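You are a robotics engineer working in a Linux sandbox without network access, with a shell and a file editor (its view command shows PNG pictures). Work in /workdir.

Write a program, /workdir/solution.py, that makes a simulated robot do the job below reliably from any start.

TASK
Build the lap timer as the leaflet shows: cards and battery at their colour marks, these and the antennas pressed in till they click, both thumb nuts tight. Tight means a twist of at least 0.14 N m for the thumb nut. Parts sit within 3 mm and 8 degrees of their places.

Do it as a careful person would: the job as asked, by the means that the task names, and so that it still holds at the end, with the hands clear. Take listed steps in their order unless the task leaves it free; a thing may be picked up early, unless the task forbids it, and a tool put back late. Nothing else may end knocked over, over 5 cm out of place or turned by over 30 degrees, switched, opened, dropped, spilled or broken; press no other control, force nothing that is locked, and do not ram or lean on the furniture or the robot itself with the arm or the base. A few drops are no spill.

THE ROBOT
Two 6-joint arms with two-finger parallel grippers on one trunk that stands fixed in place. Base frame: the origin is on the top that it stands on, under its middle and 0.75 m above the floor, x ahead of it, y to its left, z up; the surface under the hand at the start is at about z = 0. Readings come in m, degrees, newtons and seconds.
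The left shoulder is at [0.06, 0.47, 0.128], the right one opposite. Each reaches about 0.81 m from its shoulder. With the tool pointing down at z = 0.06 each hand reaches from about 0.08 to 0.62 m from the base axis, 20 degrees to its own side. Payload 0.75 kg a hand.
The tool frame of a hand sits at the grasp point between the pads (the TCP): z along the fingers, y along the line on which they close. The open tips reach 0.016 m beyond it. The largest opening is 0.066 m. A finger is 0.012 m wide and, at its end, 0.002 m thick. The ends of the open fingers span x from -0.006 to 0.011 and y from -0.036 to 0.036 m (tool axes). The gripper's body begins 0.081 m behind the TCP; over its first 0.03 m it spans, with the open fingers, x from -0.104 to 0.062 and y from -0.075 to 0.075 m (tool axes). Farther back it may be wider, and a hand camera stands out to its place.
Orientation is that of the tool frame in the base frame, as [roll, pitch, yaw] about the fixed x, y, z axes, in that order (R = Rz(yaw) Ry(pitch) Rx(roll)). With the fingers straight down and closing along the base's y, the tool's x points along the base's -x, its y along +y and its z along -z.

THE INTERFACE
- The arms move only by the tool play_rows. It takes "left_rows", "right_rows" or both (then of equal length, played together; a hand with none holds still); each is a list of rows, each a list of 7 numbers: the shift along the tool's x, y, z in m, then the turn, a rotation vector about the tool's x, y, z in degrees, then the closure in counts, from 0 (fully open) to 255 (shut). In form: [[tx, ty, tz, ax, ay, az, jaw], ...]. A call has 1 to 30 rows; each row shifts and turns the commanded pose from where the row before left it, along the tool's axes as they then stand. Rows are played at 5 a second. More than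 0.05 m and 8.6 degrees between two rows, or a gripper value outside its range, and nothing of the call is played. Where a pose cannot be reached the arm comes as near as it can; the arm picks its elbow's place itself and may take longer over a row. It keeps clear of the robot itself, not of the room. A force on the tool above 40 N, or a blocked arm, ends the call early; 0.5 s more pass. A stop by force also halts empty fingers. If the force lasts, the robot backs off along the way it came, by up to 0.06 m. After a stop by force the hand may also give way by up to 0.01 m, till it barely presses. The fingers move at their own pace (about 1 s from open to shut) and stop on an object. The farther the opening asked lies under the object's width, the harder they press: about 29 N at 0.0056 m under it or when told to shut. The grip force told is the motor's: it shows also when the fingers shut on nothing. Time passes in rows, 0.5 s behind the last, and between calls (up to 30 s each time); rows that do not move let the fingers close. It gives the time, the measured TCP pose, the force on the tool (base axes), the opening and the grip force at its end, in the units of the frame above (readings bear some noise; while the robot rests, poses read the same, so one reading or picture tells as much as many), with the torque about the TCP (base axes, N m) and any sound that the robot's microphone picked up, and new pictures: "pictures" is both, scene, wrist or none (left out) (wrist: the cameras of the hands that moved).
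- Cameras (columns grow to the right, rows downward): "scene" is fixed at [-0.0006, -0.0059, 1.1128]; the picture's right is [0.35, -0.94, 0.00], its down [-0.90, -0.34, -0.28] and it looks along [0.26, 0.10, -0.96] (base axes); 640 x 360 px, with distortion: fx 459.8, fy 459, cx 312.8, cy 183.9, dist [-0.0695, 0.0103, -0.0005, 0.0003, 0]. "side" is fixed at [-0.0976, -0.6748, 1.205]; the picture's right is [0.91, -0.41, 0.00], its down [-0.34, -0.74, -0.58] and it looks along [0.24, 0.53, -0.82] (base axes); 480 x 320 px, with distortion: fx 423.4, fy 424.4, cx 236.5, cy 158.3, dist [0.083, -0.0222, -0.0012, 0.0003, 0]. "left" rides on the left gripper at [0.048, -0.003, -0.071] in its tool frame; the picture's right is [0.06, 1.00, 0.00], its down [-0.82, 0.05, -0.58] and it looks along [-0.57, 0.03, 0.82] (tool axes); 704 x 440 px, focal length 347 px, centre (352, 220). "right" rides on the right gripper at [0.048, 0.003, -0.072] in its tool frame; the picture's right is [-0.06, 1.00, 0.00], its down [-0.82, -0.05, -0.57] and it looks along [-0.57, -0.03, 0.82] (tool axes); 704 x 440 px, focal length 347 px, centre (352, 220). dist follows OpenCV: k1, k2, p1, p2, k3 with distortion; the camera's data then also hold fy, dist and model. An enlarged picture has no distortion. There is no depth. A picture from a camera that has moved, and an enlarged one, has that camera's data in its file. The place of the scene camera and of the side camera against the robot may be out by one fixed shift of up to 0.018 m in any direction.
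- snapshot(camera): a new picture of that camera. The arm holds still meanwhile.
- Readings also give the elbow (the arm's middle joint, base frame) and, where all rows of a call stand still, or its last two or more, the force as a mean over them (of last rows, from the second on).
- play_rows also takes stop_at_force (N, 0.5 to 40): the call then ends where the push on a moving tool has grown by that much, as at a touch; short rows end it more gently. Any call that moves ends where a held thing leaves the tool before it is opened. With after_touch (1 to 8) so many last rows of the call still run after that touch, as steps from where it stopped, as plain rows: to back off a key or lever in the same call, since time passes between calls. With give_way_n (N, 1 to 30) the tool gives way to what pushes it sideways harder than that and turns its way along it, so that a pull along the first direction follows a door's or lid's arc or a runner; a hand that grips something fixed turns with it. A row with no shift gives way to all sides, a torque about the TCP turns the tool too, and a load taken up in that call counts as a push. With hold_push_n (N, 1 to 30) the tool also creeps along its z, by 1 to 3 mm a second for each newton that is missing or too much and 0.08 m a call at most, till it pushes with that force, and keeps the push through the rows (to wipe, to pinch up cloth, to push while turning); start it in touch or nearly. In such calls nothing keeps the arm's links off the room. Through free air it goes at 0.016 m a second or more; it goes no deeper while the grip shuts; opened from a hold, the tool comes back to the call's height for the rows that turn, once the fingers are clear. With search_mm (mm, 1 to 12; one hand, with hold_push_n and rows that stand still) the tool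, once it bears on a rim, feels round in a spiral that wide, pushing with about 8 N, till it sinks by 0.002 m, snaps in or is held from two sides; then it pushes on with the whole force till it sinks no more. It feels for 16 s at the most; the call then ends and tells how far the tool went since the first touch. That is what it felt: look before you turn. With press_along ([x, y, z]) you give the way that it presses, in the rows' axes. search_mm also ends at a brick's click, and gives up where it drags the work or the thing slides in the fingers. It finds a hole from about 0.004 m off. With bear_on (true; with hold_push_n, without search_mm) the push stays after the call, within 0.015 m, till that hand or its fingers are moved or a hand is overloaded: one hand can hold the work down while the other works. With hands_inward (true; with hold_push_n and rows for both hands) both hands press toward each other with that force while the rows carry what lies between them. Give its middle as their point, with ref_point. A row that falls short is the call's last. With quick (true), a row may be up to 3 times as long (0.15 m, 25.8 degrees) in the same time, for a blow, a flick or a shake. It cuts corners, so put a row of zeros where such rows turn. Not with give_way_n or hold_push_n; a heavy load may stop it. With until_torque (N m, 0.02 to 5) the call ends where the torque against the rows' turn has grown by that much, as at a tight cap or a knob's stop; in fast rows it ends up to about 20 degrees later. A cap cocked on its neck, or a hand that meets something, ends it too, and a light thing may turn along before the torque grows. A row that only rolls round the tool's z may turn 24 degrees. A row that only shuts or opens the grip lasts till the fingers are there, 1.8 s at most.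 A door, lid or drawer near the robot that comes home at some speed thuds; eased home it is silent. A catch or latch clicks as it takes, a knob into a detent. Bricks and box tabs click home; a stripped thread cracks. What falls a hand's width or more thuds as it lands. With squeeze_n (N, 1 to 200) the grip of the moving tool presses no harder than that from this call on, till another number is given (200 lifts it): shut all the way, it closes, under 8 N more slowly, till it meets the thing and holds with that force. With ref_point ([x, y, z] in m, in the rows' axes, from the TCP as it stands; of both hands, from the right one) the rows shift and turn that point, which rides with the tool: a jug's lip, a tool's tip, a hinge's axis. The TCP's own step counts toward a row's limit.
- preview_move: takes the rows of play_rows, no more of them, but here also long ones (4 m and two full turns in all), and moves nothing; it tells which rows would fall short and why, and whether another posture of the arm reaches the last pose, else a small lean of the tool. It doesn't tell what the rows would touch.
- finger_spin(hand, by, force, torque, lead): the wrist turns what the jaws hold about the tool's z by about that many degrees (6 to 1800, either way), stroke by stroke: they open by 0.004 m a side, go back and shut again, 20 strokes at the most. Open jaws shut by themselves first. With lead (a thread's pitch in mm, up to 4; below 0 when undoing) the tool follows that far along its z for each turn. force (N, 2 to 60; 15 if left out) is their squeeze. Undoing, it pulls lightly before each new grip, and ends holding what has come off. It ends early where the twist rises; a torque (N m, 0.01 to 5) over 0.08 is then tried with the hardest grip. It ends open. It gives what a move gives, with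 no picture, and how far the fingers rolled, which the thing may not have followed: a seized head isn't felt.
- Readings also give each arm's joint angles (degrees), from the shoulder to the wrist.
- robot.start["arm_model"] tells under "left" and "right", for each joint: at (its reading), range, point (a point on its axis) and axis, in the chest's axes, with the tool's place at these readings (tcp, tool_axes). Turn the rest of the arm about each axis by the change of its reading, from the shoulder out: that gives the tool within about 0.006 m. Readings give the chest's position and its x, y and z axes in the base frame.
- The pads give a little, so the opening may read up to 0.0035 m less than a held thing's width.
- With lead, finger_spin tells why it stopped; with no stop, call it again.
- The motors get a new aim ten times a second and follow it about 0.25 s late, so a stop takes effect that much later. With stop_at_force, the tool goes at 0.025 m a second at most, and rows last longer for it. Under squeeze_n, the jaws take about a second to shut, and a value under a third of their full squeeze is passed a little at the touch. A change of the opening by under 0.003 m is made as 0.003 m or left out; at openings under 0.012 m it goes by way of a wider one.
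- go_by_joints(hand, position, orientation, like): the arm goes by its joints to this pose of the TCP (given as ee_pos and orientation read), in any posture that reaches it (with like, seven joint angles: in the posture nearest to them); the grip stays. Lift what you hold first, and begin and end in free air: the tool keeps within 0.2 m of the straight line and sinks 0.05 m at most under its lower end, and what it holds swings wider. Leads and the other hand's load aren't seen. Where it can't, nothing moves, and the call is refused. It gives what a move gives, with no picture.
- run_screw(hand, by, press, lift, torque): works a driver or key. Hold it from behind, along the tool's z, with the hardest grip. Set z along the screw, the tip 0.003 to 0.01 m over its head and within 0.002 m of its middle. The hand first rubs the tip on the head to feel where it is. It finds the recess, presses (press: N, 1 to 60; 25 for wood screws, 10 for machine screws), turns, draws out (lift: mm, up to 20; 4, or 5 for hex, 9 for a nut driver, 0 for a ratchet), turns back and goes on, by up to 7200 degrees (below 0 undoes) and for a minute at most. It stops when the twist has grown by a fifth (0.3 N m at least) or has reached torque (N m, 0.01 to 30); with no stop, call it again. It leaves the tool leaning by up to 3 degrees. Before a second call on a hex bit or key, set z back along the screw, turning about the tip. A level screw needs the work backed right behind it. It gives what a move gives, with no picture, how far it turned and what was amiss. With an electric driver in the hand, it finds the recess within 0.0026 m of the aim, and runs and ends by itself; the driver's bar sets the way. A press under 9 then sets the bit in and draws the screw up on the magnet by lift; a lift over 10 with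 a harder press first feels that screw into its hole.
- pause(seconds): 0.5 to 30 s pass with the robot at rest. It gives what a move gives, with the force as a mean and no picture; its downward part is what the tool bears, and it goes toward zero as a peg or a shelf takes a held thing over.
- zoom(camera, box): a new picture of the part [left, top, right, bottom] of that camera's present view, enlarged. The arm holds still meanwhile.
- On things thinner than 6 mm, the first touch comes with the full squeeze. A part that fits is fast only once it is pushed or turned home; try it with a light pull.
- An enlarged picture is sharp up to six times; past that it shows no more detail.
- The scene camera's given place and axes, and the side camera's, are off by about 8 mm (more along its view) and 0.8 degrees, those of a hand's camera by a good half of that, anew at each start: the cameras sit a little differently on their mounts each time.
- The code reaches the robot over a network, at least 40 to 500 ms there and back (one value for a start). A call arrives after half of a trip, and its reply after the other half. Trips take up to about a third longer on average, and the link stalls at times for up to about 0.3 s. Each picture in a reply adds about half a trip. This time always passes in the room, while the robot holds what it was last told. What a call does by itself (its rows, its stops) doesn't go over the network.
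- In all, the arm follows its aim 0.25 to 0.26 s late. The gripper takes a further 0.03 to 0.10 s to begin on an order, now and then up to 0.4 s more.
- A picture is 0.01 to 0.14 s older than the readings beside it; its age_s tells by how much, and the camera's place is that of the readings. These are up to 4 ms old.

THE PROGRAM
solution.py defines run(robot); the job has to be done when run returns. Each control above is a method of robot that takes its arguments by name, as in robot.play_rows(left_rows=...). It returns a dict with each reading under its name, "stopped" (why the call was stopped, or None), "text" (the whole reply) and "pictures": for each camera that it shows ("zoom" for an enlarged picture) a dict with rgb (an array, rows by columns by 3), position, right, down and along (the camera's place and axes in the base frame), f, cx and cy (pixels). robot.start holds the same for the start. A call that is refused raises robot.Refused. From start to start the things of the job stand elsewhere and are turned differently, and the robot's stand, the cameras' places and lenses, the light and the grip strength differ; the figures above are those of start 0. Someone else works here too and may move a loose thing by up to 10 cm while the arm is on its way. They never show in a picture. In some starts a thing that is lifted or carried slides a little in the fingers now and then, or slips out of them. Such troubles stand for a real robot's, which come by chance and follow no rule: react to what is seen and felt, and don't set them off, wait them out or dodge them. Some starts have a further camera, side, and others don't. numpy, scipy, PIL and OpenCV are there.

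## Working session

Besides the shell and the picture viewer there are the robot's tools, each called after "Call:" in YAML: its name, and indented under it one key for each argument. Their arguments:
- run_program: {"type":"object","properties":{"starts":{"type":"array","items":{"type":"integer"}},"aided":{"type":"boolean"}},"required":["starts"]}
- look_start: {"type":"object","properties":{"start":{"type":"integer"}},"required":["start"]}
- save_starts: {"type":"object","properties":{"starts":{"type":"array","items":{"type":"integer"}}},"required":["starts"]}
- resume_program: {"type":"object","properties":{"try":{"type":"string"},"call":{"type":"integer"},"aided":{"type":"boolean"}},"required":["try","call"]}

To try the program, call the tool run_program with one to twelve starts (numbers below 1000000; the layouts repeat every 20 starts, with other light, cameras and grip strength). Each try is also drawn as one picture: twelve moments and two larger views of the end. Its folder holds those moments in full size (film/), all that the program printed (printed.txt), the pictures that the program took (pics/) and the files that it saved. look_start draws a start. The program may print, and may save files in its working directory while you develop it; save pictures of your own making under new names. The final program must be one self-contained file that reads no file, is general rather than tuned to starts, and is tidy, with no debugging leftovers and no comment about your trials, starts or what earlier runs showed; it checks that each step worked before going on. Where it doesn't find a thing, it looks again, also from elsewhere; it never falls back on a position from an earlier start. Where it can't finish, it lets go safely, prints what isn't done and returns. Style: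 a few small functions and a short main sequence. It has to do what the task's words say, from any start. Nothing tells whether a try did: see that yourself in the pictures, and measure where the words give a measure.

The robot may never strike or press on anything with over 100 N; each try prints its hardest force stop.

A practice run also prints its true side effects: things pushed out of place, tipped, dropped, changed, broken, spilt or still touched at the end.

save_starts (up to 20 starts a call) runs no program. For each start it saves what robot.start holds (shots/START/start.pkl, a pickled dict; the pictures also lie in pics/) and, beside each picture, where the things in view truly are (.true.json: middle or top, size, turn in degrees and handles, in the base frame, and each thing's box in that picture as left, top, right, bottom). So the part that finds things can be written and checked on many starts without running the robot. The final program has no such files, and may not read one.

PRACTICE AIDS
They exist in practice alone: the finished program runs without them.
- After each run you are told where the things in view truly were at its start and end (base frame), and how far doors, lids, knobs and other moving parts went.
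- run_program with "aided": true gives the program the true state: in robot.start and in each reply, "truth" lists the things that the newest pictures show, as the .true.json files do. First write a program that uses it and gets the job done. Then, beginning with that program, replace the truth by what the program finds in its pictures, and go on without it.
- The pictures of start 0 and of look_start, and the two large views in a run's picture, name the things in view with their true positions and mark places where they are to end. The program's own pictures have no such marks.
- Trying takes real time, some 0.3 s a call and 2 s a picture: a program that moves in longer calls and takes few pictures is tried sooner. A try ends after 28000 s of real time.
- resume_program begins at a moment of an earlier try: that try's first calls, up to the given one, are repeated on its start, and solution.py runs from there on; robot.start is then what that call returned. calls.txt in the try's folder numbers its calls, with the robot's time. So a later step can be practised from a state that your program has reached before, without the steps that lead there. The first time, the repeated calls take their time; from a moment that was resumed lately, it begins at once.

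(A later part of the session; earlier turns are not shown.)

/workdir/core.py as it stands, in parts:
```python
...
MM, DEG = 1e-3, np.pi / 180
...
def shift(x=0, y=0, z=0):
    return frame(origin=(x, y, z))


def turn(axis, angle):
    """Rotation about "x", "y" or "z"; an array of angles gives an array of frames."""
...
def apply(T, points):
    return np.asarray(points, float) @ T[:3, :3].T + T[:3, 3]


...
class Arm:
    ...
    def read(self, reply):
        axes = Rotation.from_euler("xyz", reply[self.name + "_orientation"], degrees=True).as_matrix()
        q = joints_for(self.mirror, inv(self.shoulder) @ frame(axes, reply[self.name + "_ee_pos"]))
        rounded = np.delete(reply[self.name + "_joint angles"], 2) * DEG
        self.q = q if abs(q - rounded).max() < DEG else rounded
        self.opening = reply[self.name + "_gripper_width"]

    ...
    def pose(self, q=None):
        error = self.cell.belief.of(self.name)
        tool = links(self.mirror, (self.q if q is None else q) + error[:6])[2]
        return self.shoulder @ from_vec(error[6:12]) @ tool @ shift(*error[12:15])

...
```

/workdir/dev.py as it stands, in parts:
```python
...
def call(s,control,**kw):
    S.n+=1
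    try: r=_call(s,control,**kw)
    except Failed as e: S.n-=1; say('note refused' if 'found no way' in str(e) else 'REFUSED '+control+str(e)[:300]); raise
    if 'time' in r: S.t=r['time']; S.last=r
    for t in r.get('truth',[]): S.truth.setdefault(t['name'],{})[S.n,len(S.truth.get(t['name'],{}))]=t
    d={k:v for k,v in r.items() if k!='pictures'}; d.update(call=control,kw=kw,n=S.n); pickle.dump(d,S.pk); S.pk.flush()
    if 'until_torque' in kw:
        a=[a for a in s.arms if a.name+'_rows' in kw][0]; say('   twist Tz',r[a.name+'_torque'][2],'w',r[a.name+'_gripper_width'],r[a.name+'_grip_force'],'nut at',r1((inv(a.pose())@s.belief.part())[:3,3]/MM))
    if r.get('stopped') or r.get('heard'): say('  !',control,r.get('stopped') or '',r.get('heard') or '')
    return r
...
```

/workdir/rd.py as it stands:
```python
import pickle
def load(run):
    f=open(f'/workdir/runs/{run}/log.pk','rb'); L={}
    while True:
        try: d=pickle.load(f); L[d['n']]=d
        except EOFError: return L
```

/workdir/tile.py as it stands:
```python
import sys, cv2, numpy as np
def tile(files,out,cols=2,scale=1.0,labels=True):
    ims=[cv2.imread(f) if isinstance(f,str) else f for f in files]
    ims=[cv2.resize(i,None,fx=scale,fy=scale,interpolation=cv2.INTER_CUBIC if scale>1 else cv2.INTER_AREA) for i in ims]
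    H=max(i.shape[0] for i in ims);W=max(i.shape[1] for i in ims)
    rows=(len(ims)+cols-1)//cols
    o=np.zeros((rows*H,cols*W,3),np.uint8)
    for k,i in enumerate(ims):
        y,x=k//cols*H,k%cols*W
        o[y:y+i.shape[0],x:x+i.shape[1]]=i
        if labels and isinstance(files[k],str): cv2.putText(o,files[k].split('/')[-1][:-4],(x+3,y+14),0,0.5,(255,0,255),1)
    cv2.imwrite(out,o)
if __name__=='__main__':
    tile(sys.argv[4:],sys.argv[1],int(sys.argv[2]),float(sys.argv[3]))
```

```bash
cd /workdir && cat > tq.py <<'E'
import sys,numpy as np
from rd import load
from core import *
SEAT={'red':(-80,-18),'yellow':(-44,-18),'blue':(-8,-18),'orange':(28,-18),'battery':(72,-18)}
run,cur,a,b=sys.argv[1:5]; L=load(run); hand=sys.argv[5] if len(sys.argv)>5 else 'left'
for n in range(int(a),int(b)):
    d=L[n]; tr=d.get('truth',[]); bb=[t for t in tr if t['name']=='timer base']
    cs=[t for t in tr if ('battery' if cur=='battery' else 'card') in t['name']]
    if not cs or hand+'_ee_pos' not in d: continue
    c=min(cs,key=lambda t:norm(np.array(t['centre'])-d[hand+'_ee_pos']))
    s=''
    if bb:
        B=shift(*bb[0]['centre'][:2])@turn('z',bb[0]['yaw']*DEG)@shift(*np.array(SEAT[cur])*MM); s='%.0f %.0f z%.0f'%tuple(apply(inv(B),c['centre'])/MM)+' tcp %.1f %.1f %.1f'%tuple(apply(inv(B),d[hand+'_ee_pos'])/MM)
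    print(n,d['call'][:2],'P' if d['kw'].get('pictures') else '',s,'tilt',c['tilt'],'F%.0f'%d[hand+'_contact_force'][2],end=' | ')
    if n%3==0: print()
E
python3 tq.py 028_start201 blue 148 192; echo; echo; python3 tq.py 028_start209 blue 212 256;  awk '/TAKE blue/{f=1} f{print; if(++n>20) exit}' runs/028_start201/log.txt | cut -c1-130
```

```text
148 go  -233 -109 z26 tcp -236.4 -109.4 68.7 tilt 0 F-2 | 149 go  -233 -109 z26 tcp -231.9 -111.0 42.5 tilt 0 F3 | 150 pl  -234 -110 z26 tcp -232.5 -112.1 40.5 tilt 0 F3 | 
151 go  -233 -109 z46 tcp -232.6 -110.9 61.0 tilt 0 F-4 | 152 go  -233 -109 z81 tcp -232.6 -110.2 96.7 tilt 1 F-4 | 153 go  -233 -109 z117 tcp -233.2 -109.9 132.3 tilt 1 F-6 | 
154 go  -99 -40 z143 tcp -98.6 -43.2 158.2 tilt 0 F-2 | 155 go  -0 -1 z117 tcp 1.6 -5.6 133.6 tilt 1 F-4 | 156 go  1 0 z65 tcp 3.3 -5.4 81.1 tilt 1 F3 | 
157 pl P 1 0 z64 tcp 3.2 -5.2 80.1 tilt 1 F3 | 158 go  3 -2 z54 tcp 4.1 -7.2 69.8 tilt 4 F0 | 159 go  -1 8 z54 tcp -0.4 1.9 69.4 tilt 4 F0 | 
160 go  3 -1 z54 tcp 4.5 -7.0 69.9 tilt 4 F-0 | 161 go  4 -1 z45 tcp 4.6 -7.6 60.2 tilt 4 F2 | 162 go  3 -2 z54 tcp 4.1 -7.7 69.5 tilt 4 F-5 | 
163 go  -1 7 z56 tcp 0.1 1.6 71.5 tilt 4 F-1 | 164 go  3 1 z57 tcp 4.5 -4.8 72.7 tilt 4 F-2 | 165 go  2 0 z42 tcp 3.4 -5.9 58.0 tilt 4 F3 | 
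166 go  3 -1 z53 tcp 3.7 -6.9 69.0 tilt 4 F-4 | 167 go  -1 7 z55 tcp 0.2 1.2 70.1 tilt 4 F-0 | 168 go  3 0 z55 tcp 3.7 -5.9 70.3 tilt 4 F-1 | 
169 go  2 -1 z42 tcp 2.8 -6.5 58.0 tilt 4 F2 | 170 go  2 -1 z48 tcp 3.3 -6.2 63.5 tilt 4 F-5 | 171 go  -0 8 z48 tcp 0.8 1.4 63.6 tilt 4 F-0 | 
172 go  3 1 z48 tcp 4.4 -5.3 63.7 tilt 5 F-2 | 173 go  2 0 z36 tcp 3.3 -6.2 51.7 tilt 4 F9 | 174 pl  2 0 z36 tcp 3.4 -6.2 51.5 tilt 4 F15 | 
175 go  2 0 z36 tcp 3.0 -6.4 51.6 tilt 4 F-1 | 176 go  2 -1 z44 tcp 2.7 -6.9 59.2 tilt 4 F-5 | 177 go  2 -1 z60 tcp 2.9 -6.4 75.4 tilt 4 F-5 | 
178 pl P 2 -1 z61 tcp 3.3 -5.9 76.5 tilt 4 F-4 | 179 go  -2 8 z53 tcp -1.0 2.1 68.9 tilt 4 F-0 | 180 go  3 -1 z53 tcp 3.7 -6.6 68.7 tilt 4 F-1 | 
181 go  3 -2 z42 tcp 3.8 -8.5 57.0 tilt 5 F3 | 182 go  4 -2 z54 tcp 4.3 -8.0 69.6 tilt 4 F-4 | 183 go  -1 8 z55 tcp -0.4 2.0 70.1 tilt 5 F-1 | 
184 go  2 1 z54 tcp 3.1 -5.2 69.5 tilt 5 F-1 | 185 go  2 0 z42 tcp 2.6 -6.3 57.4 tilt 4 F3 | 186 go  3 -2 z47 tcp 3.5 -7.4 62.0 tilt 5 F-5 | 
187 go  -1 8 z48 tcp -0.7 2.0 63.8 tilt 4 F-4 | 188 go  3 0 z49 tcp 3.2 -5.5 64.5 tilt 5 F-3 | 189 go  2 1 z36 tcp 3.1 -5.5 51.5 tilt 5 F9 | 
190 pl  2 1 z36 tcp 3.2 -5.6 51.4 tilt 5 F15 | 191 go  2 0 z36 tcp 2.9 -5.8 51.5 tilt 5 F-1 | 

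212 go  -248 -13 z26 tcp -262.0 -12.7 69.8 tilt 0 F-0 | 213 go  -248 -13 z26 tcp -258.7 -11.9 44.3 tilt 0 F2 | 
214 pl  -248 -13 z26 tcp -259.1 -11.6 43.6 tilt 0 F5 | 215 go  -247 -12 z46 tcp -258.6 -11.4 64.0 tilt 1 F-4 | 216 go  -247 -11 z82 tcp -258.0 -10.9 99.6 tilt 1 F-5 | 
217 go  -247 -10 z115 tcp -257.8 -10.3 132.9 tilt 1 F-4 | 218 go  -103 18 z136 tcp -117.5 19.8 155.0 tilt 3 F-2 | 219 go  5 -1 z114 tcp -11.3 2.6 136.7 tilt 5 F-4 | 
220 go  3 -2 z67 tcp -11.5 1.5 90.4 tilt 1 F2 | 221 pl P 3 -2 z65 tcp -12.0 2.3 88.8 tilt 1 F4 | 222 go  1 -3 z46 tcp -12.9 0.9 70.1 tilt 1 F0 | 
223 go  -4 8 z53 tcp -18.1 12.1 76.4 tilt 1 F-5 | 224 go  2 -2 z53 tcp -12.6 2.3 77.4 tilt 2 F3 | 225 go  2 -2 z40 tcp -12.9 1.8 64.1 tilt 2 F2 | 
226 go  1 -2 z48 tcp -13.4 1.6 72.4 tilt 1 F-3 | 227 go  -3 9 z55 tcp -17.4 13.0 78.7 tilt 2 F-3 | 228 go  2 0 z56 tcp -13.1 3.5 79.6 tilt 2 F-1 | 
229 go  1 -1 z39 tcp -13.3 3.2 63.0 tilt 2 F2 | 230 go  -2 9 z48 tcp -17.1 12.4 71.3 tilt 2 F-4 | 231 go  1 -1 z47 tcp -13.6 3.6 71.1 tilt 1 F-2 | 
232 go  2 -1 z36 tcp -11.9 2.6 59.6 tilt 2 F8 | 233 pl  2 -1 z36 tcp -11.9 2.5 59.5 tilt 2 F16 | 234 go  2 -1 z36 tcp -12.3 2.8 59.9 tilt 2 F-2 | 
235 go  2 -1 z46 tcp -12.6 3.2 69.2 tilt 2 F-3 | 236 go  1 -1 z65 tcp -13.2 2.9 88.2 tilt 1 F-2 | 237 pl P 2 -1 z64 tcp -13.1 3.2 88.1 tilt 1 F-3 | 
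238 go  2 -3 z49 tcp -12.5 1.4 72.3 tilt 2 F0 | 239 go  -2 9 z55 tcp -16.6 13.2 78.2 tilt 2 F-1 | 240 go  2 -1 z53 tcp -13.0 3.1 76.4 tilt 2 F2 | 
241 go  2 -2 z42 tcp -12.8 2.4 65.4 tilt 2 F3 | 242 go  2 -2 z57 tcp -12.4 2.4 80.9 tilt 2 F-2 | 243 go  -2 9 z56 tcp -16.5 13.2 78.9 tilt 3 F1 | 
244 go  -0 0 z52 tcp -14.2 4.1 75.8 tilt 2 F1 | 245 go  1 0 z41 tcp -14.0 4.6 64.6 tilt 2 F3 | 246 go  3 1 z60 tcp -12.4 4.6 83.7 tilt 3 F-2 | 
247 go  -1 9 z56 tcp -16.0 12.6 79.2 tilt 3 F0 | 248 go  1 -1 z53 tcp -13.5 3.3 77.0 tilt 2 F1 | 249 go  2 -2 z41 tcp -12.7 1.9 64.7 tilt 2 F2 | 
250 go  -1 10 z52 tcp -15.7 13.7 75.2 tilt 3 F-1 | 251 go  4 0 z53 tcp -11.0 4.6 76.7 tilt 3 F3 | 252 go  2 -1 z36 tcp -12.9 3.4 59.5 tilt 3 F9 | 
253 pl  2 -1 z36 tcp -12.6 3.6 59.3 tilt 3 F16 | 254 go  2 -1 z36 tcp -13.0 3.7 59.4 tilt 3 F-1 | 255 go  2 0 z46 tcp -13.1 4.1 69.8 tilt 2 F-4 | 
 137 t225 TAKE blue card left w34 tilt15 at 216.0 157.1 14.0
 141    see part 53/57   1.3 4.5 -1.1 -0.0 0.5 0.4 | res 0.1 0.0 -1.0 -0.0 0.3 0.0
 145    land 0.5 -0.6 0.8
 146    see part 63/93  J0 0.0 -0.1 -0.9 0.4 0.2 0.0 | res 0.1 0.0 -0.8 0.3 0.1 0.0
 149    land 0.6 0.2 -0.1
 150    shut 32.8
 152 t242 INSERT 
 157    see part 96/111   2.8 0.1 -1.2 -0.3 -4.7 0.1 | res 0.1 0.1 -1.0 -0.3 -0.3 0.1
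 157    see base 196/267  J1 -0.0 0.2 -0.1 0.0 -0.0 -0.1 | res -0.0 0.0 -0.1 0.0 -0.0 -0.0
 161    land -0.8 -1.5 2.7
 165    land 0.9 -0.2 0.5
 169    land 0.3 0.3 0.6
 173    land 0.7 -0.1 1.2
 174    press 8 0.3 0.8 6.0 tilt 0.3 F 3.4 -2.8 14.7
 178    see part 98/112   0.3 0.1 -1.3 -0.1 -0.7 0.1 | res 0.1 0.0 -0.8 -0.1 -0.1 0.1
 178    see base 185/258  J1 -0.2 0.2 0.1 0.0 -0.0 -0.0 | res -0.0 0.0 0.1 0.0 -0.0 -0.0
 181    land -1.8 -1.0 -0.1
 185    land 0.3 0.2 0.3
 189    land 1.2 -0.2 1.4
 190    press 8 0.5 1.2 6.3 tilt 0.3 F 2.4 -2.2 14.8
 194    see part 98/112   0.2 0.0 -1.3 -0.0 -0.2 -0.0 | res 0.1 0.0 -0.8 -0.0 -0.0 -0.0
```

```bash
cd /workdir && python3 - <<'E'
import cv2,numpy as np
ims=[cv2.imread(f) for f in('runs/028_start201/d0157_part.jpg','runs/028_start209/d0221_part.jpg','runs/028_start203/d0121_part.jpg')]
print([i.shape for i in ims])
out=[cv2.resize(i[130:480,330:730],None,fx=1.3,fy=1.3,interpolation=cv2.INTER_CUBIC) for i in ims]
cv2.imwrite('v/a.png',np.hstack(out))
E
cat dbg.py; ls runs/028_start201/pics | head -3;  ls runs/028_start201/pics | wc -l
```

```text
[(660, 1056, 3), (660, 1056, 3), (660, 1056, 3)]
import cv2, numpy as np, pickle, glob, json
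from core import *
from xlib import load_run, thing
from tile import tile
np.set_printoptions(precision=3,suppress=True,linewidth=170)
def show(v,items,s=1,crop=None,gamma=1):
    im=cv2.resize((v.image[:,:,::-1]**gamma*255).astype(np.uint8),None,fx=s,fy=s,interpolation=cv2.INTER_CUBIC); U=[]
    for shape,T in items:
        X,n,c=v.samples(shape,T)
        if not len(X): continue
        uv=v.pixels(T,X); off,w=v.edges(uv,n,c,2); U.append(uv)
        for u,g in zip(uv,(abs(off)<1.3)&(w>.3)):
            cv2.circle(im,tuple(((u+.5)*s*16-8).astype(int)),14,(255,0,255) if g else (255,255,0),-1,cv2.LINE_AA,4)
    if crop and U:
        U=np.vstack(U); c=((U.min(0)+U.max(0))/2*s); im=cv2.getRectSubPix(im,crop,tuple(map(float,c)))
    return im
def rpose(e,h): return frame(Rotation.from_euler('xyz',e[h+'_orientation'],degrees=True).as_matrix(),e[h+'_ee_pos'])
def mmdeg(T): return (to_vec(T)/np.r_[[MM]*3,[DEG]*3]).round(1)
000_left.json
000_left.png
000_right.json
280
```

View /workdir/v/a.png

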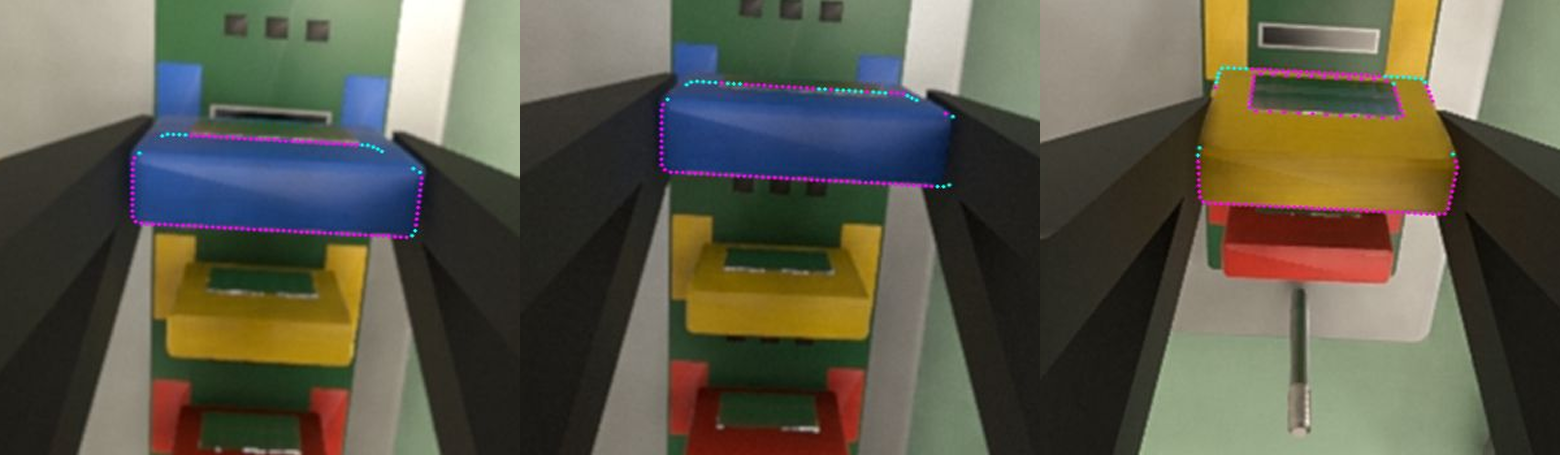

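```bash
cd /workdir && cat > ts.py <<'E'
"""true in-hand motion during carries: part centre in the (calibrated) tool frame"""
import sys,glob,pickle,numpy as np
from rd import load
from core import *
for d in sorted(glob.glob(f'runs/{sys.argv[1]}*')):
    L=load(d.split('/')[1]); cks=sorted(glob.glob(d+'/ck_*.pk'),key=lambda f:pickle.load(open(f,'rb'))[1]); cell=pickle.load(open(cks[-1],'rb'))[0]; out=[]
    for arm in cell.arms:
        seq=[]
        for n in sorted(L):
            r=L[n]
            if 'left_ee_pos' not in r: continue
            arm.read(r); held=r[arm.name+'_grip_force']>15 and arm.opening>.004
            T=arm.pose(); tr=[t for t in r.get('truth',[]) if t['name'] in('receiver card','timer battery','timer cover','thumb nut','antenna')]
            c=min(tr,key=lambda t:norm(t['centre']-T[:3,3])) if tr else None
            if held and c and norm(c['centre']-T[:3,3])<.05:
                if abs(r[arm.name+'_contact_force'][2])<7 and 'until_torque' not in r['kw']: seq.append((n,c['name'][-4:],apply(inv(T),c['centre'])/MM,c['tilt'],T[2,3]))
            elif not held:
                if len(seq)>6:
                    P=np.array([s[2] for s in seq]); j=norm(np.diff(P,axis=0),axis=1)
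                    out.append((seq[0][0],f"{seq[0][0]}{seq[0][1]}{arm.name[0]} d{(P[-1]-P[0]).round().astype(int)} j{j.max():.0f}@{seq[j.argmax()+1][0]}"))
                seq=[]
    print(d[-3:],' '.join(o[1] for o in sorted(out)))
E
OMP_NUM_THREADS=1 python3 ts.py 028 | sed 's/\[ /[/g;s/  */ /g'
```

```text
201 69cardl d[1 -1 -1] j1@84 113cardl d[2 -2 -2] j2@115 150cardl d[1 -1 -1] j2@154 348cardl d[0 -2 5] j4@409 470teryl d[-3 10 -1] j11@473 487teryr d[13 -4 -2] j9@493 589overl d[4 13 -1] j10@594 635 nutr d[1 -1 0] j1@636 857 nutr d[-6 6 -2] j11@860 1062ennar d[2 -3 2] j11@1067 1104ennar d[2 4 0] j5@1107 1140ennar d[2 -4 0] j14@1145 1177ennar d[-3 10 0] j10@1182
202 71cardl d[-5 1 1] j9@76 109cardl d[-5 2 0] j9@114 152cardl d[-5 1 1] j8@157 188cardl d[-5 2 0] j10@192 226teryl d[5 3 1] j9@230 248teryr d[10 2 2] j9@254 288overl d[2 4 1] j3@292 334 nutr d[6 -6 1] j8@337 578 nutr d[-5 6 -1] j9@583 804ennar d[5 -2 0] j6@808 845ennar d[-1 4 0] j11@849 883ennar d[1 -1 -1] j1@887 926ennar d[0 1 0] j1@930
203 70cardl d[-1 -5 -1] j9@74 116cardl d[-2 -6 4] j10@119 298cardl d[-2 -5 0] j9@301 338cardl d[-1 -6 3] j9@341 391teryl d[5 1 -2] j8@394 413teryr d[2 4 0] j4@419 452overl d[-1 -6 0] j10@456 499 nutr d[1 -2 1] j1@513 761 nutr d[-3 -2 0] j2@785 1006ennar d[-3 4 -1] j5@1010 1043ennar d[-2 5 1] j5@1048 1080ennar d[-5 1 2] j5@1084 1123ennar d[4 6 1] j6@1128
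204 77cardr d[-3 10 -3] j13@81 120cardl d[8 4 5] j13@124 164cardr d[8 4 4] j10@168 199cardl d[1 2 2] j13@203
205 86cardl d[2 -2 0] j3@90 124cardl d[1 -4 -1] j4@128 160cardl d[2 -2 1] j3@164 197cardl d[1 -3 0] j4@201 242teryl d[2 1 0] j1@246 269teryr d[0 -2 -2] j1@279 312overl d[3 -2 0] j4@316 356 nutr d[-2 -1 0] j2@360 587 nutr d[-2 0 0] j2@612 837ennar d[1 0 0] j1@851 879ennar d[-1 0 0] j2@882 928ennar d[-1 -1 2] j4@933 970ennar d[0 1 1] j2@971
209 74cardl d[-5 -15 1] j8@85 134cardl d[1 -1 1] j3@139 214cardl d[0 -1 6] j3@219 342cardl d[2 -1 0] j2@345 378teryl d[-3 0 2] j3@381 399teryr d[-15 5 2] j10@406 465overl d[4 1 -1] j11@470 513 nutr d[-4 1 1] j3@516
212 75cardr d[-1 2 1] j1@77 110cardl d[-2 -2 -1] j4@114 152cardl d[1 -3 7] j7@288
213 70cardl d[-7 0 0] j10@75 107cardl d[-7 0 -1] j10@111 140cardl d[-7 -2 1] j10@145 174cardl d[-8 -1 -1] j9@179 211teryl d[1 -9 2] j9@214 232teryr d[-4 7 1] j7@238 272overl d[0 -2 0] j1@276 314 nutr d[0 3 -1] j2@319 560 nutr d[2 4 0] j3@565
214 84cardr d[-1 4 0] j2@88 120cardl d[1 -1 -1] j2@124 159cardl d[-1 -2 0] j1@162 200cardl d[2 0 -1] j1@204 246teryl d[0 -1 1] j1@264 269teryr d[-1 -1 1] j1@289 312overl d[-1 0 1] j2@315 378 nutr d[1 0 0] j1@389 586 nutr d[-6 -1 -2] j4@612 777ennar d[3 2 -4] j3@1017 1067ennar d[5 1 0] j3@1071 1104ennar d[4 1 0] j3@1108 1141ennar d[2 1 0] j3@1145
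219 88cardr d[-2 1 0] j3@94 131cardl d[2 -4 -1] j3@136 168cardl d[2 -3 -1] j4@171 206cardl d[3 -4 -1] j3@211 246teryl d[3 4 1] j6@250 272teryr d[3 -3 1] j5@278 373overl d[4 0 1] j5@377 401overr d[-1 1 0] j2@404 552 nutr d[1 -2 -1] j6@556
```

```bash
cd /workdir && python3 lg.py 028_start214 | sed 's/note refused//g' | sed -n '10,11p' | cut -c1-900; awk '/TAKE antenna 1/{f=1} f{print; if(++n>22) exit}' runs/028_start214/log.txt | cut -c1-130; cat runs/028_*/log.txt | awk '/ press /{if($3==8){printf "\n"} printf "%s ",$6} /snap/{printf "S "}' | awk 'NF>2' | head -70 | tr '\n' '|'
```

```text
  572 thumb nut 2 right w20 tilt15 BAD591base0/144 p4:5.1(0.3,-0.4) released 0.2 -0.6 3.2 tilt 0.4 TIGH . . . . . . s.08:280T s.145:7T s.25:40F s.25:40F s.25:40F 
  764 antenna 1 right w18 tilt0 BAD783base0/116 p8:-3.4(4.8,-2.2) p12:-7.3 p16:-8.5 p20:-8.5 p24:-8.6 p28:-8.6 p32:-8.5 p36:-8.7 BAD807base0/138 p8:-3.0(4.7,-1.8) p12:-7.1 p16:-8.6 p20:-8.6 p24:-8.7 p28:-8.7 p32:-8.7 p36:-8.9 BAD827base0/138 p8:-3.6(3.9,-1.1) p12:-8.8 p16:-9.2 p20:-9.1 p24:-9.2 p28:-9.2 p32:-9.2 p36:-9.5 BAD847base0/138 p8:-3.0(4.0,-2.6) p12:-6.7 p16:-9.3 p20:-9.6 p24:-9.7 p28:-9.6 p32:-9.7 p36:-9.8 BAD871base0/139 p8:-4.3(7.3,-1.5) p12:-7.4 p16:-9.7 p20:-9.7 p24:-9.8 p28:-9.8 p32:-9.9 p36:-10.0 BAD899base0/140 p8:-2.5(2.7,-2.4) p12:-7.5 p16:-9.1 p20:-9.4 p24:-9.4 p28:-9.5 p32:-9.5 p36:-9.7 BAD927base0/139 p8:-4.0(6.7,-0.7) p12:-7.8 p16:-9.7 p20:-9.7 p24:-9.7 p28:-9.7 p32:-9.7 p36:-10.1 BAD955base0/138 p8:-2.4(1.7,-3.9) p12:-7.8 p16:-9.7 p20:-9.8 p24:-10.0 p28:-10.0 p32:-10.0 p36:-10.1 BAD975base0/136 p8:-2.1(6.3,-4.3) p12:-8.2 p16:-10.1 p20:-10.1 p24:-10.2 p28:-10.2 p32
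 764 t1010 TAKE antenna 1 right w18 tilt0 at 333.0 -361.8 14.0
 769    see part 55/82  J0 -1.8 1.8 0.0 -0.1 0.3 0.3 | res -0.0 0.0 0.1 -0.0 0.1 0.0
 772    land -0.6 0.3 -0.1
 773    see part 95/111   -0.1 0.1 0.2 -0.1 -0.1 -0.1 | res -0.1 0.0 0.2 -0.1 -0.0 -0.0
 776    land -0.2 0.2 -0.4
 777    shut 16.6
 779 t1027 INSERT 
 783    see part 79/119  J1 0.2 1.3 -1.4 1.2 0.4 0.0 | res 0.3 0.5 -1.2 0.6 0.1 0.0
 783    see cover 82/92  J1 3.1 -6.5 0.7 -0.3 0.1 -2.7 | res -0.3 0.0 0.6 -0.2 0.1 -0.0
 783    see base 0/116 BAD J0 0.0 0.0 0.0 0.0 -0.0 -0.0 | res 0.0 0.0 0.0 0.0 -0.0 -0.0
 787    land -1.6 0.3 -0.5
 791    land -0.3 -0.2 -0.2
 795    land -0.1 0.1 0.2
 796    press 8 4.8 -2.2 -3.4 tilt 1.4 F 0.6 0.9 2.2
 797    press 12 6.8 -3.0 -7.3 tilt 2.1 F 0.0 -0.9 1.4
 798    press 16 6.6 -2.9 -8.5 tilt 2.1 F -0.3 -0.5 6.0
 799    press 20 6.6 -2.9 -8.5 tilt 2.2 F -1.7 -3.3 9.4
 800    press 24 6.2 -2.8 -8.6 tilt 2.1 F 0.1 -1.6 14.2
 801    press 28 6.1 -2.7 -8.6 tilt 2.1 F -0.6 -2.6 17.2
 802    press 32 5.9 -2.6 -8.5 tilt 2.0 F 0.1 -1.0 20.9
 803    press 36 6.3 -2.7 -8.7 tilt 2.1 F 0.3 -0.8 24.7
 807    see part 81/116  J1 0.5 0.4 -1.0 0.6 -0.0 0.0 | res 0.3 0.2 -0.9 0.5 0.0 0.0
 807    see cover 103/110   -0.4 0.1 0.8 -0.3 0.0 0.0 | res -0.5 0.2 0.8 -0.2 0.0 0.0
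4.1 3.0 S -0.3 |3.2 S -0.7 |2.9 S -0.4 |3.5 S -0.4 |3.3 0.9 S 0.6 2.7 4.1 3.5 |2.2 2.0 S 1.1 |0.7 0.6 0.4 S -0.5 |0.7 0.4 S -0.4 |0.9 0.7 0.4 S -0.6 |2.8 S -0.4 |1.7 S -0.5 S |1.6 S -0.6 |2.1 S 0.0 1.8 5.8 3.8 5.9 3.8 |1.0 0.9 S 0.1 |1.1 1.0 0.9 S 0.0 |1.5 1.4 1.3 1.2 S -1.0 |1.6 1.5 S 0.4 |2.2 S 0.4 |5.1 2.8 S -0.3 |2.9 S 0.3 |4.2 S 0.1 |2.4 S -0.5 3.2 4.7 3.7 |0.1 -0.6 S -1.5 |1.7 S 0.8 |1.2 1.2 1.0 S 0.3 |2.6 S 1.7 |3.1 S 0.7 S |3.2 S -0.3 S |3.3 S -0.3 |3.7 S -0.6 |3.8 S -0.4 |2.2 S -0.3 1.1 3.3 3.2 |1.1 1.0 0.9 0.7 S -0.6 |1.1 1.1 0.9 S 0.1 |2.9 2.6 S 1.5 |1.9 1.7 1.5 S 0.5 |3.9 2.1 S 0.0 |3.5 S -0.5 |3.7 S -0.3 |3.6 S -1.2 |5.0 4.5 1.7 1.7 1.6 S 1.3 5.7 4.5 |4.1 S 1.1 |3.1 S -0.3 |2.2 S -0.2 |2.2 S -0.4 |3.0 S -0.1 |2.9 S -0.6 |4.5 2.3 S -1.7 2.4 3.1 2.9 |4.4 3.7 3.4 1.6 S 0.1 S |3.0 2.7 S -1.0 |2.5 S -0.3 |3.4 1.6 S -0.1 7.6 3.9 5.1 |-3.4 -7.3 -8.5 -8.5 -8.6 -8.6 -8.5 -8.7 |-3.0 -7.1 -8.6 -8.6 -8.7 -8.7 -8.7 -8.9 |-3.6 -8.8 -9.2 -9.1 -9.2 -9.2 -9.2 -9.5 |-3.0 -6.7 -9.3 -9.6 -9.7 -9.6 -9.7 -9.8 |-4.3 -7.4 -9.7 -9.7 -9.8 -9.8 -9.9 -10.0 |-2.5 -7.5 -9.1 -9.4 -9.4 -9.5 -9.5 -9.7 |-4.0 -7.8 -9.7 -9.7 -9.7 -9.7 -9.7 -10.1 |-2.4 -7.8 -9.7 -9.8 -10.0 -10.0 -10.0 -10.1 |-2.1 -8.2 -10.1 -10.1 -10.2 -10.2 -10.3 -10.3 |-3.8 -7.6 -10.2 -10.2 -10.3 -10.4 -10.5 -10.3 |1.8 -0.0 -0.9 -1.0 -1.2 -1.3 -2.2 S -2.6 |1.0 0.7 0.5 S -0.2 |1.0 0.8 0.7 S -0.2 |1.2 0.9 0.8 S -0.2 |2.7 S 0.7 S |1.4 S 0.2 |4.9 2.7 S 0.6 3.5 3.0 |
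```

```bash
cd /workdir && grep -n "see base\|see cover\|SURVEY\|  base \|TAKE\|TIGHTEN" runs/028_start214/log.txt | sed -n '/TAKE cover/,$p' | head -32 | cut -c1-120; python3 tile.py v/a.png 2 0.7 runs/028_start214/d0591_base.jpg runs/028_start214/d0783_base.jpg runs/028_start214/d0783_cover.jpg $(ls runs/028_start214/d10[0-2]*_base.jpg | head -1)
```

```text
118: 298 t392 TAKE cover left w58 tilt15 at 426.8 328.1 -0.0
119: 304    see cover 276/276   2.7 1.0 -0.0 0.2 0.2 0.6 | res 0.0 0.0 -0.0 0.0 0.0 0.0
121: 308    see cover 268/268   0.0 -0.3 -0.2 0.0 -0.0 -0.0 | res 0.0 -0.1 -0.1 0.0 -0.0 -0.0
125: 320    see base 92/129  J1 -0.5 0.0 -0.3 -0.0 -0.0 -0.0 | res -0.2 0.1 -0.2 -0.0 -0.0 -0.0
126: 324    see cover 262/263   0.2 0.0 -0.2 0.1 0.0 -0.1 | res 0.1 0.0 -0.1 0.0 0.0 -0.0
132: 345    see cover 262/269   -0.9 0.9 -0.2 -0.3 0.3 -0.1 | res -0.1 0.0 0.1 -0.0 0.0 -0.0
135: 345 t447 TAKE thumb nut 1 right w20 tilt0 at 240.9 -231.2 -0.0
139: 355 t461 SURVEY
140: 365    see base 421/620   0.5 0.2 -4.1 0.1 0.0 -0.0 | res 0.2 0.5 -3.2 0.0 0.0 -0.0
141: 365   base 183.2 -148.9 -87.8 | le_(382,-95) th(278,-163) th(288,-306) an(333,-362) an(333,-314) an(333,-266) an(33
142: 365 t464 TAKE thumb nut 1 right w20 tilt15 at 278.2 -162.5 -0.0
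150: 382    see cover 47/50   -0.3 0.1 0.4 -0.0 0.0 0.3 | res -0.3 0.1 0.4 -0.0 0.0 0.0
151: 382    see base 0/144 BAD J0 0.0 0.0 0.0 0.0 0.0 0.0 | res 0.0 0.0 0.0 0.0 0.0 0.0
159: 400 t526 TIGHTEN 
240: 572 t754 TAKE thumb nut 2 right w20 tilt15 at 287.7 -305.9 -0.0
247: 591    see cover 164/179   -0.3 -1.6 0.8 -0.1 0.0 0.3 | res 0.1 -0.2 0.6 -0.1 -0.1 0.1
248: 591    see base 0/144 BAD J0 0.0 -0.0 0.0 0.0 -0.0 -0.0 | res 0.0 -0.0 0.0 0.0 -0.0 -0.0
258: 615 t801 TIGHTEN 
332: 764 t1010 TAKE antenna 1 right w18 tilt0 at 333.0 -361.8 14.0
340: 783    see cover 82/92  J1 3.1 -6.5 0.7 -0.3 0.1 -2.7 | res -0.3 0.0 0.6 -0.2 0.1 -0.0
341: 783    see base 0/116 BAD J0 0.0 0.0 0.0 0.0 -0.0 -0.0 | res 0.0 0.0 0.0 0.0 -0.0 -0.0
354: 807    see cover 103/110   -0.4 0.1 0.8 -0.3 0.0 0.0 | res -0.5 0.2 0.8 -0.2 0.0 0.0
355: 807    see base 0/138 BAD J0 0.0 0.0 0.0 -0.0 -0.0 -0.0 | res 0.0 0.0 0.0 -0.0 -0.0 -0.0
367: 827    see cover 102/114   -0.6 0.1 0.7 -0.3 0.1 0.0 | res -0.5 0.2 0.7 -0.2 0.1 0.0
368: 827    see base 0/138 BAD J1 0.0 0.0 0.0 -0.0 0.0 0.0 | res 0.0 0.0 0.0 -0.0 0.0 0.0
380: 847    see cover 106/115   -0.8 0.0 0.7 -0.2 0.1 -0.1 | res -0.6 0.2 0.7 -0.2 0.1 -0.0
381: 847    see base 0/138 BAD J0 0.0 0.0 0.0 0.0 0.0 0.0 | res 0.0 0.0 0.0 0.0 0.0 0.0
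394: 871    see cover 108/118   -0.3 0.3 0.7 -0.2 0.1 0.0 | res -0.4 0.2 0.7 -0.2 0.0 0.0
395: 871    see base 0/139 BAD J1 0.0 0.0 0.0 -0.0 -0.0 0.0 | res 0.0 0.0 0.0 -0.0 -0.0 0.0
409: 899    see cover 104/114   -0.4 0.4 0.6 -0.2 0.0 -0.0 | res -0.4 0.3 0.6 -0.2 0.0 -0.0
410: 899    see base 0/140 BAD J0 0.0 0.0 0.0 0.0 0.0 -0.0 | res 0.0 0.0 0.0 0.0 0.0 -0.0
424: 927    see cover 109/121   -0.4 0.2 0.4 -0.2 -0.0 0.1 | res -0.3 0.2 0.4 -0.2 -0.0 0.0ls: cannot access 'runs/028_start214/d10[0-2]*_base.jpg': No such file or directory
```

View /workdir/v/a.png

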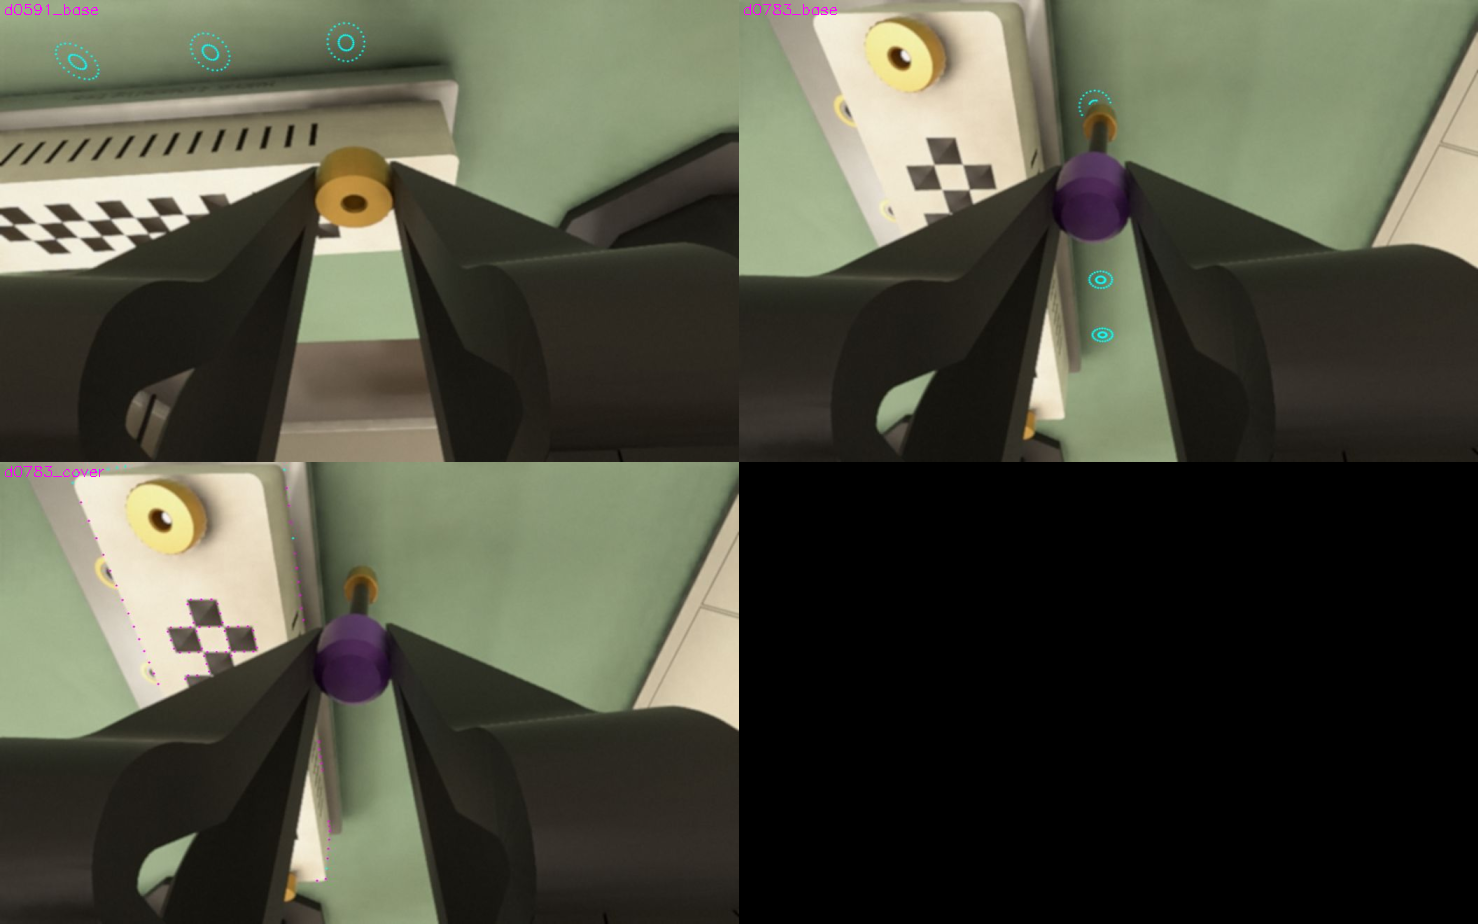

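```bash
cd /workdir && python3 tq.py 028_start203 yellow 115 124; echo; python3 tq.py 028_start203 orange 337 346; echo;  grep -h "BAD" runs/028_*/log.txt | grep -v "base 0/" | cut -c1-60; for s in 201 202 203 204 205 209 212 213 214 219; do echo -n "$s: "; awk '/INSERT/{f=1} /TAKE|TIGHTEN/{f=0} f&&/see (part|cover)/{ if(!d){ s=""; for(i=5;i<=NF&&$i!="|";i++) s=s" "$i; printf "[%s]",s; d=1}} /INSERT/{d=0}' runs/028_start$s/log.txt; echo; done
```

```text
115 go  -58 333 z25 tcp -60.5 337.6 43.6 tilt 1 F3 | 116 pl  -58 333 z25 tcp -61.0 337.6 42.5 tilt 1 F2 | 117 go  -58 333 z47 tcp -60.7 337.2 63.6 tilt 1 F-4 | 
118 go  -57 333 z83 tcp -60.3 337.3 99.7 tilt 1 F-4 | 119 go  18 198 z91 tcp 18.9 200.8 109.5 tilt 0 F-2 | 120 go  0 1 z61 tcp -3.8 7.9 84.0 tilt 0 F-1 | 
121 pl P 0 1 z61 tcp -3.6 7.7 84.0 tilt 0 F-1 | 122 go  -1 -0 z54 tcp -4.7 7.5 77.2 tilt 1 F-1 | 123 go  5 5 z54 tcp 1.2 11.9 76.9 tilt 1 F-2 | 

337 go  -119 297 z25 tcp -123.0 302.5 43.4 tilt 0 F4 | 338 pl  -120 297 z26 tcp -122.9 302.0 42.2 tilt 0 F2 | 339 go  -120 296 z47 tcp -122.4 301.6 63.2 tilt 1 F-3 | 
340 go  -119 297 z83 tcp -122.6 301.8 99.3 tilt 1 F-4 | 341 go  -24 176 z98 tcp -23.6 179.6 115.7 tilt 1 F-1 | 342 go  1 0 z61 tcp -2.7 7.7 85.0 tilt 1 F-1 | 
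343 pl P 1 0 z61 tcp -2.6 7.6 85.1 tilt 1 F-1 | 344 go  0 -3 z56 tcp -2.9 5.3 80.3 tilt 1 F2 | 345 go  5 6 z55 tcp 2.3 13.1 79.4 tilt 1 F1 | 

1012    see cover 0/8 BAD J0 0.0 -0.0 0.0 -0.0 0.0 0.0 | res
 438    see cover 29/261 BAD J0 -0.6 17.7 1.1 -0.4 0.1 -2.4 
 296    see part 8/94 BAD J0 2.4 -1.1 -0.1 0.2 0.8 0.7 | res
 320    see base 26/67 BAD J0 0.1 -0.1 0.1 0.0 -0.0 -0.0 | r
 352    see part 0/83 BAD J0 0.0 0.0 0.0 -0.0 -0.0 0.0 | res
201: [ J0 0.0 0.0 -1.0 -0.3 1.1 -0.1][ -0.5 0.0 -1.0 -0.0 1.9 0.0][ 2.8 0.1 -1.2 -0.3 -4.7 0.1][ 1.3 0.2 -2.2 -0.6 -4.1 -0.1][ J0 -0.0 0.2 -1.1 3.2 0.2 -0.1][ -0.2 -0.1 0.5 -0.0 0.2 0.0][ 2.1 -0.1 -3.3 -0.1 -1.6 0.1][ -3.3 -2.4 -0.2 0.1 -0.2 1.3][ J1 -0.5 -0.4 -1.5 -0.4 -0.7 -0.0][ J1 -1.7 0.2 -0.2 0.1 1.7 -0.0][ J1 0.4 0.9 1.0 0.9 0.0 0.0][ 0.2 0.9 0.5 -0.2 -0.0 0.0]
202: [ 0.2 0.0 -0.4 -0.1 0.7 0.2][ -0.8 -0.0 -0.4 0.1 1.8 -0.1][ -0.2 -0.0 0.3 -0.0 0.7 0.0][ -0.1 -0.0 0.1 -0.1 1.1 0.1][ -0.2 0.2 -0.8 -0.3 0.2 0.2][ 0.3 -0.1 -0.1 -0.1 0.0 -0.1][ 1.9 -0.4 -3.8 0.2 -1.6 0.1][ 2.5 -0.4 -3.5 0.3 0.6 -0.0][ J1 0.1 -0.1 0.3 -0.3 0.4 -0.0][ J0 0.2 0.5 0.2 0.4 0.2 0.0][ 0.2 -0.6 -1.4 -0.4 0.6 -0.0][ J1 -0.4 -0.1 -0.1 -0.0 0.7 -0.0]
203: [ J0 -0.0 0.1 -1.3 -0.1 1.6 0.2][ 0.1 0.1 -3.1 0.0 1.6 -0.0][ 0.2 -0.0 -0.4 -0.3 -0.9 -0.1][ -0.2 -0.1 -0.3 0.1 1.0 -0.0][ -0.7 0.0 -4.1 0.1 0.8 0.1][ -0.1 0.1 0.1 -0.6 0.1 -0.1][ -0.3 -0.0 0.5 0.0 0.1 -0.1][ 2.4 -0.2 -4.0 0.3 -0.6 0.0][ 2.4 -0.1 -3.8 0.3 0.2 -0.0][ -0.5 0.5 2.3 0.4 0.2 -0.0][ 0.3 -1.3 -0.0 -1.3 0.0 0.1][ -0.1 0.3 -0.1 0.2 0.1 -0.0][ 0.7 1.1 -1.8 0.9 -0.1 -0.1]
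204: [ -0.1 -0.0 -1.1 -0.0 -2.7 0.2][ -0.0 0.4 -0.8 -0.2 0.0 -0.1][ -0.4 -0.0 -0.6 -0.0 -1.0 0.0][ J1 0.2 -5.9 4.3 -10.3 0.5 -0.1]
205: [ 0.2 0.0 -1.4 -0.1 1.3 0.2][ -0.1 0.0 -0.8 -0.0 1.5 0.3][ -0.4 -0.0 -0.9 -0.2 1.4 -0.0][ 0.3 0.0 -0.7 -0.1 1.2 0.1][ 0.1 -0.9 -0.1 -1.4 -0.5 -0.3][ -0.2 -0.1 -0.1 -0.2 0.0 -0.1][ 2.1 -0.2 -2.9 0.3 0.0 -0.0][ J1 -2.6 8.7 0.9 -0.1 -0.2 -4.5][ J1 -0.2 0.8 -0.4 0.8 0.5 -0.0][ J0 0.2 0.4 -0.6 0.3 0.2 -0.0][ -0.4 1.1 1.1 -0.1 -0.1 -0.2][ -0.6 0.1 -1.2 0.3 1.0 0.0]
209: [ J1 -7.2 0.4 0.9 1.4 14.2 -1.3][ 0.2 0.1 -0.6 0.5 0.5 0.6][ 0.0 0.3 -1.7 -0.5 -2.0 -0.0][ 0.1 0.2 -1.3 -0.5 -1.2 0.1][ -0.3 -0.0 1.2 0.0 -1.0 0.3][ J0 -0.1 0.1 -1.1 3.3 -0.2 0.1][ 0.3 0.0 1.3 -0.0 -0.0 -0.3][ 2.4 -0.2 -3.5 0.0 -0.6 0.0]
212: [ 1.0 -0.1 -0.3 -0.3 -0.2 0.2][ -0.0 -0.1 0.6 0.7 0.1 0.2][ J0 0.0 -1.9 1.3 -0.2 0.2 0.1]
213: [ -0.5 -0.1 -0.6 -0.1 1.0 0.3][ 0.1 0.1 -0.6 0.0 1.0 0.0][ -0.1 -0.0 -0.5 -0.1 1.0 -0.1][ 0.1 0.0 -0.6 -0.0 1.0 0.1][ J0 0.0 -1.0 -0.6 -1.1 0.1 0.1][ -0.3 -0.0 0.1 -0.1 0.3 -0.1][ 1.7 -0.2 -2.6 0.2 -1.0 -0.0][ 0.3 -0.2 -1.1 0.8 -0.0 0.0]
214: [ 0.3 -0.3 -0.3 -0.6 0.4 0.3][ 0.4 -0.0 -0.5 -0.1 0.3 -0.0][ 0.1 0.0 -0.1 0.2 0.2 -0.1][ -0.2 -0.1 -0.1 -0.2 0.7 0.1][ -0.2 0.1 -0.7 -0.4 0.2 -0.1][ 0.2 0.0 -0.2 0.1 0.0 -0.1][ 0.4 -0.3 -2.5 0.6 -0.6 -0.0][ -0.3 -1.6 0.8 -0.1 0.0 0.3][ J1 0.2 1.3 -1.4 1.2 0.4 0.0][ 0.3 -0.3 0.8 -0.1 0.0 0.0][ J0 -0.2 0.4 -0.4 0.4 0.5 0.0][ J1 -0.6 0.2 -0.4 0.3 0.7 0.0][ J0 -0.3 0.1 0.5 0.0 0.0 0.0]
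219: [ J0 -0.1 -0.1 -1.4 0.1 -0.1 0.0][ 0.2 -0.4 -0.7 -0.0 0.3 -0.4][ J0 -0.2 0.2 -0.3 -0.5 -0.1 -0.5][ -0.1 0.4 -0.7 0.3 -0.0 -0.4][ -0.1 0.0 0.0 -0.5 -0.1 0.1][ -0.4 -0.0 0.6 -0.0 0.2 -0.1][ -0.5 -0.0 0.1 0.0 0.1 0.1]
```

```bash
cd /workdir && grep -n "14.2 -1.3" runs/028_start209/log.txt | cut -c1-100; grep -n "4.3 -10.3" runs/028_start204/log.txt| cut -c1-100;  python3 tq.py 028_start209 red 73 90; echo; python3 tq.py 028_start204 orange 198 208; echo; python3 tile.py v/a.png 2 0.7 runs/028_start209/d0081_part.jpg $(ls runs/028_start204/d020[4-8]_part.jpg | head -1) runs/028_start209/d0438_cover.jpg runs/028_start219/d0352_part.jpg runs/028_start214/d0352_part.jpg
```

```text
28:  81    see part 107/155  J1 -7.2 0.4 0.9 1.4 14.2 -1.3 | res 0.0 -0.0 -0.5 0.6 0.0 -0.5
82: 206    see part 74/120  J1 0.2 -5.9 4.3 -10.3 0.5 -0.1 | res 0.0 -0.2 0.3 -0.0 0.3 -0.0
73 go  -212 -18 z26 tcp -222.7 -20.4 45.3 tilt 0 F2 | 74 pl  -212 -16 z25 tcp -222.7 -20.6 44.1 tilt 1 F5 | 75 go  -213 -16 z44 tcp -223.4 -21.0 62.8 tilt 1 F-4 | 
76 go  -213 -16 z78 tcp -223.5 -20.8 96.3 tilt 0 F-4 | 77 go  -214 -16 z113 tcp -223.7 -20.9 131.3 tilt 0 F-3 | 78 go  -90 4 z123 tcp -103.4 3.4 142.5 tilt 7 F-3 | 
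79 go  4 -2 z115 tcp -12.1 0.7 135.6 tilt 15 F-3 | 80 go  4 -2 z58 tcp -11.1 0.5 78.1 tilt 15 F0 | 81 pl P 4 -2 z58 tcp -11.2 0.5 78.3 tilt 15 F1 | 
82 go  5 -2 z57 tcp -10.8 0.9 77.3 tilt 15 F1 | 83 go  5 -2 z98 tcp -10.8 1.0 117.8 tilt 15 F-4 | 84 go  -311 81 z272 tcp -318.6 84.5 289.5 tilt 13 F5 | 
85 go  -529 -99 z275 tcp -520.1 -92.5 290.6 tilt 14 F4 | 
198 go  -8 -332 z25 tcp -1.0 -341.1 41.0 tilt 1 F2 | 
199 pl  -8 -332 z25 tcp -1.0 -341.7 40.4 tilt 1 F1 | 200 go  -9 -331 z46 tcp -1.1 -340.4 60.5 tilt 1 F-5 | 201 go  -9 -330 z82 tcp -0.9 -339.3 96.2 tilt 1 F-4 | 
202 go  -10 -331 z116 tcp -1.0 -337.8 130.3 tilt 1 F-4 | 203 go  -39 -145 z139 tcp -37.8 -155.1 158.5 tilt 29 F-0 | 204 pl  -1 1 z117 tcp -2.4 -13.9 138.8 tilt 5 F-0 | 
205 go  -1 0 z69 tcp -3.0 -13.9 91.7 tilt 1 F1 | 206 pl P -1 0 z69 tcp -3.0 -13.8 91.0 tilt 1 F1 | 207 go  -2 1 z69 tcp -3.7 -13.0 91.5 tilt 1 F1 | 
[ WARN:0@0.019] global loadsave.cpp:275 findDecoder imread_('runs/028_start219/d0352_part.jpg'): can't open/read file: check file path/integrity
Traceback (most recent call last):
  File "/workdir/tile.py", line 14, in <module>
    tile(sys.argv[4:],sys.argv[1],int(sys.argv[2]),float(sys.argv[3]))
    ~~~~^^^^^^^^^^^^^^^^^^^^^^^^^^^^^^^^^^^^^^^^^^^^^^^^^^^^^^^^^^^^^^
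  File "/workdir/tile.py", line 4, in tile
    ims=[cv2.resize(i,None,fx=scale,fy=scale,interpolation=cv2.INTER_CUBIC if scale>1 else cv2.INTER_AREA) for i in ims]
         ~~~~~~~~~~^^^^^^^^^^^^^^^^^^^^^^^^^^^^^^^^^^^^^^^^^^^^^^^^^^^^^^^^^^^^^^^^^^^^^^^^^^^^^^^^^^^^^^^
cv2.error: OpenCV(4.12.0) /io/opencv/modules/imgproc/src/resize.cpp:4208: error: (-215:Assertion failed) !ssize.empty() in function 'resize'
```

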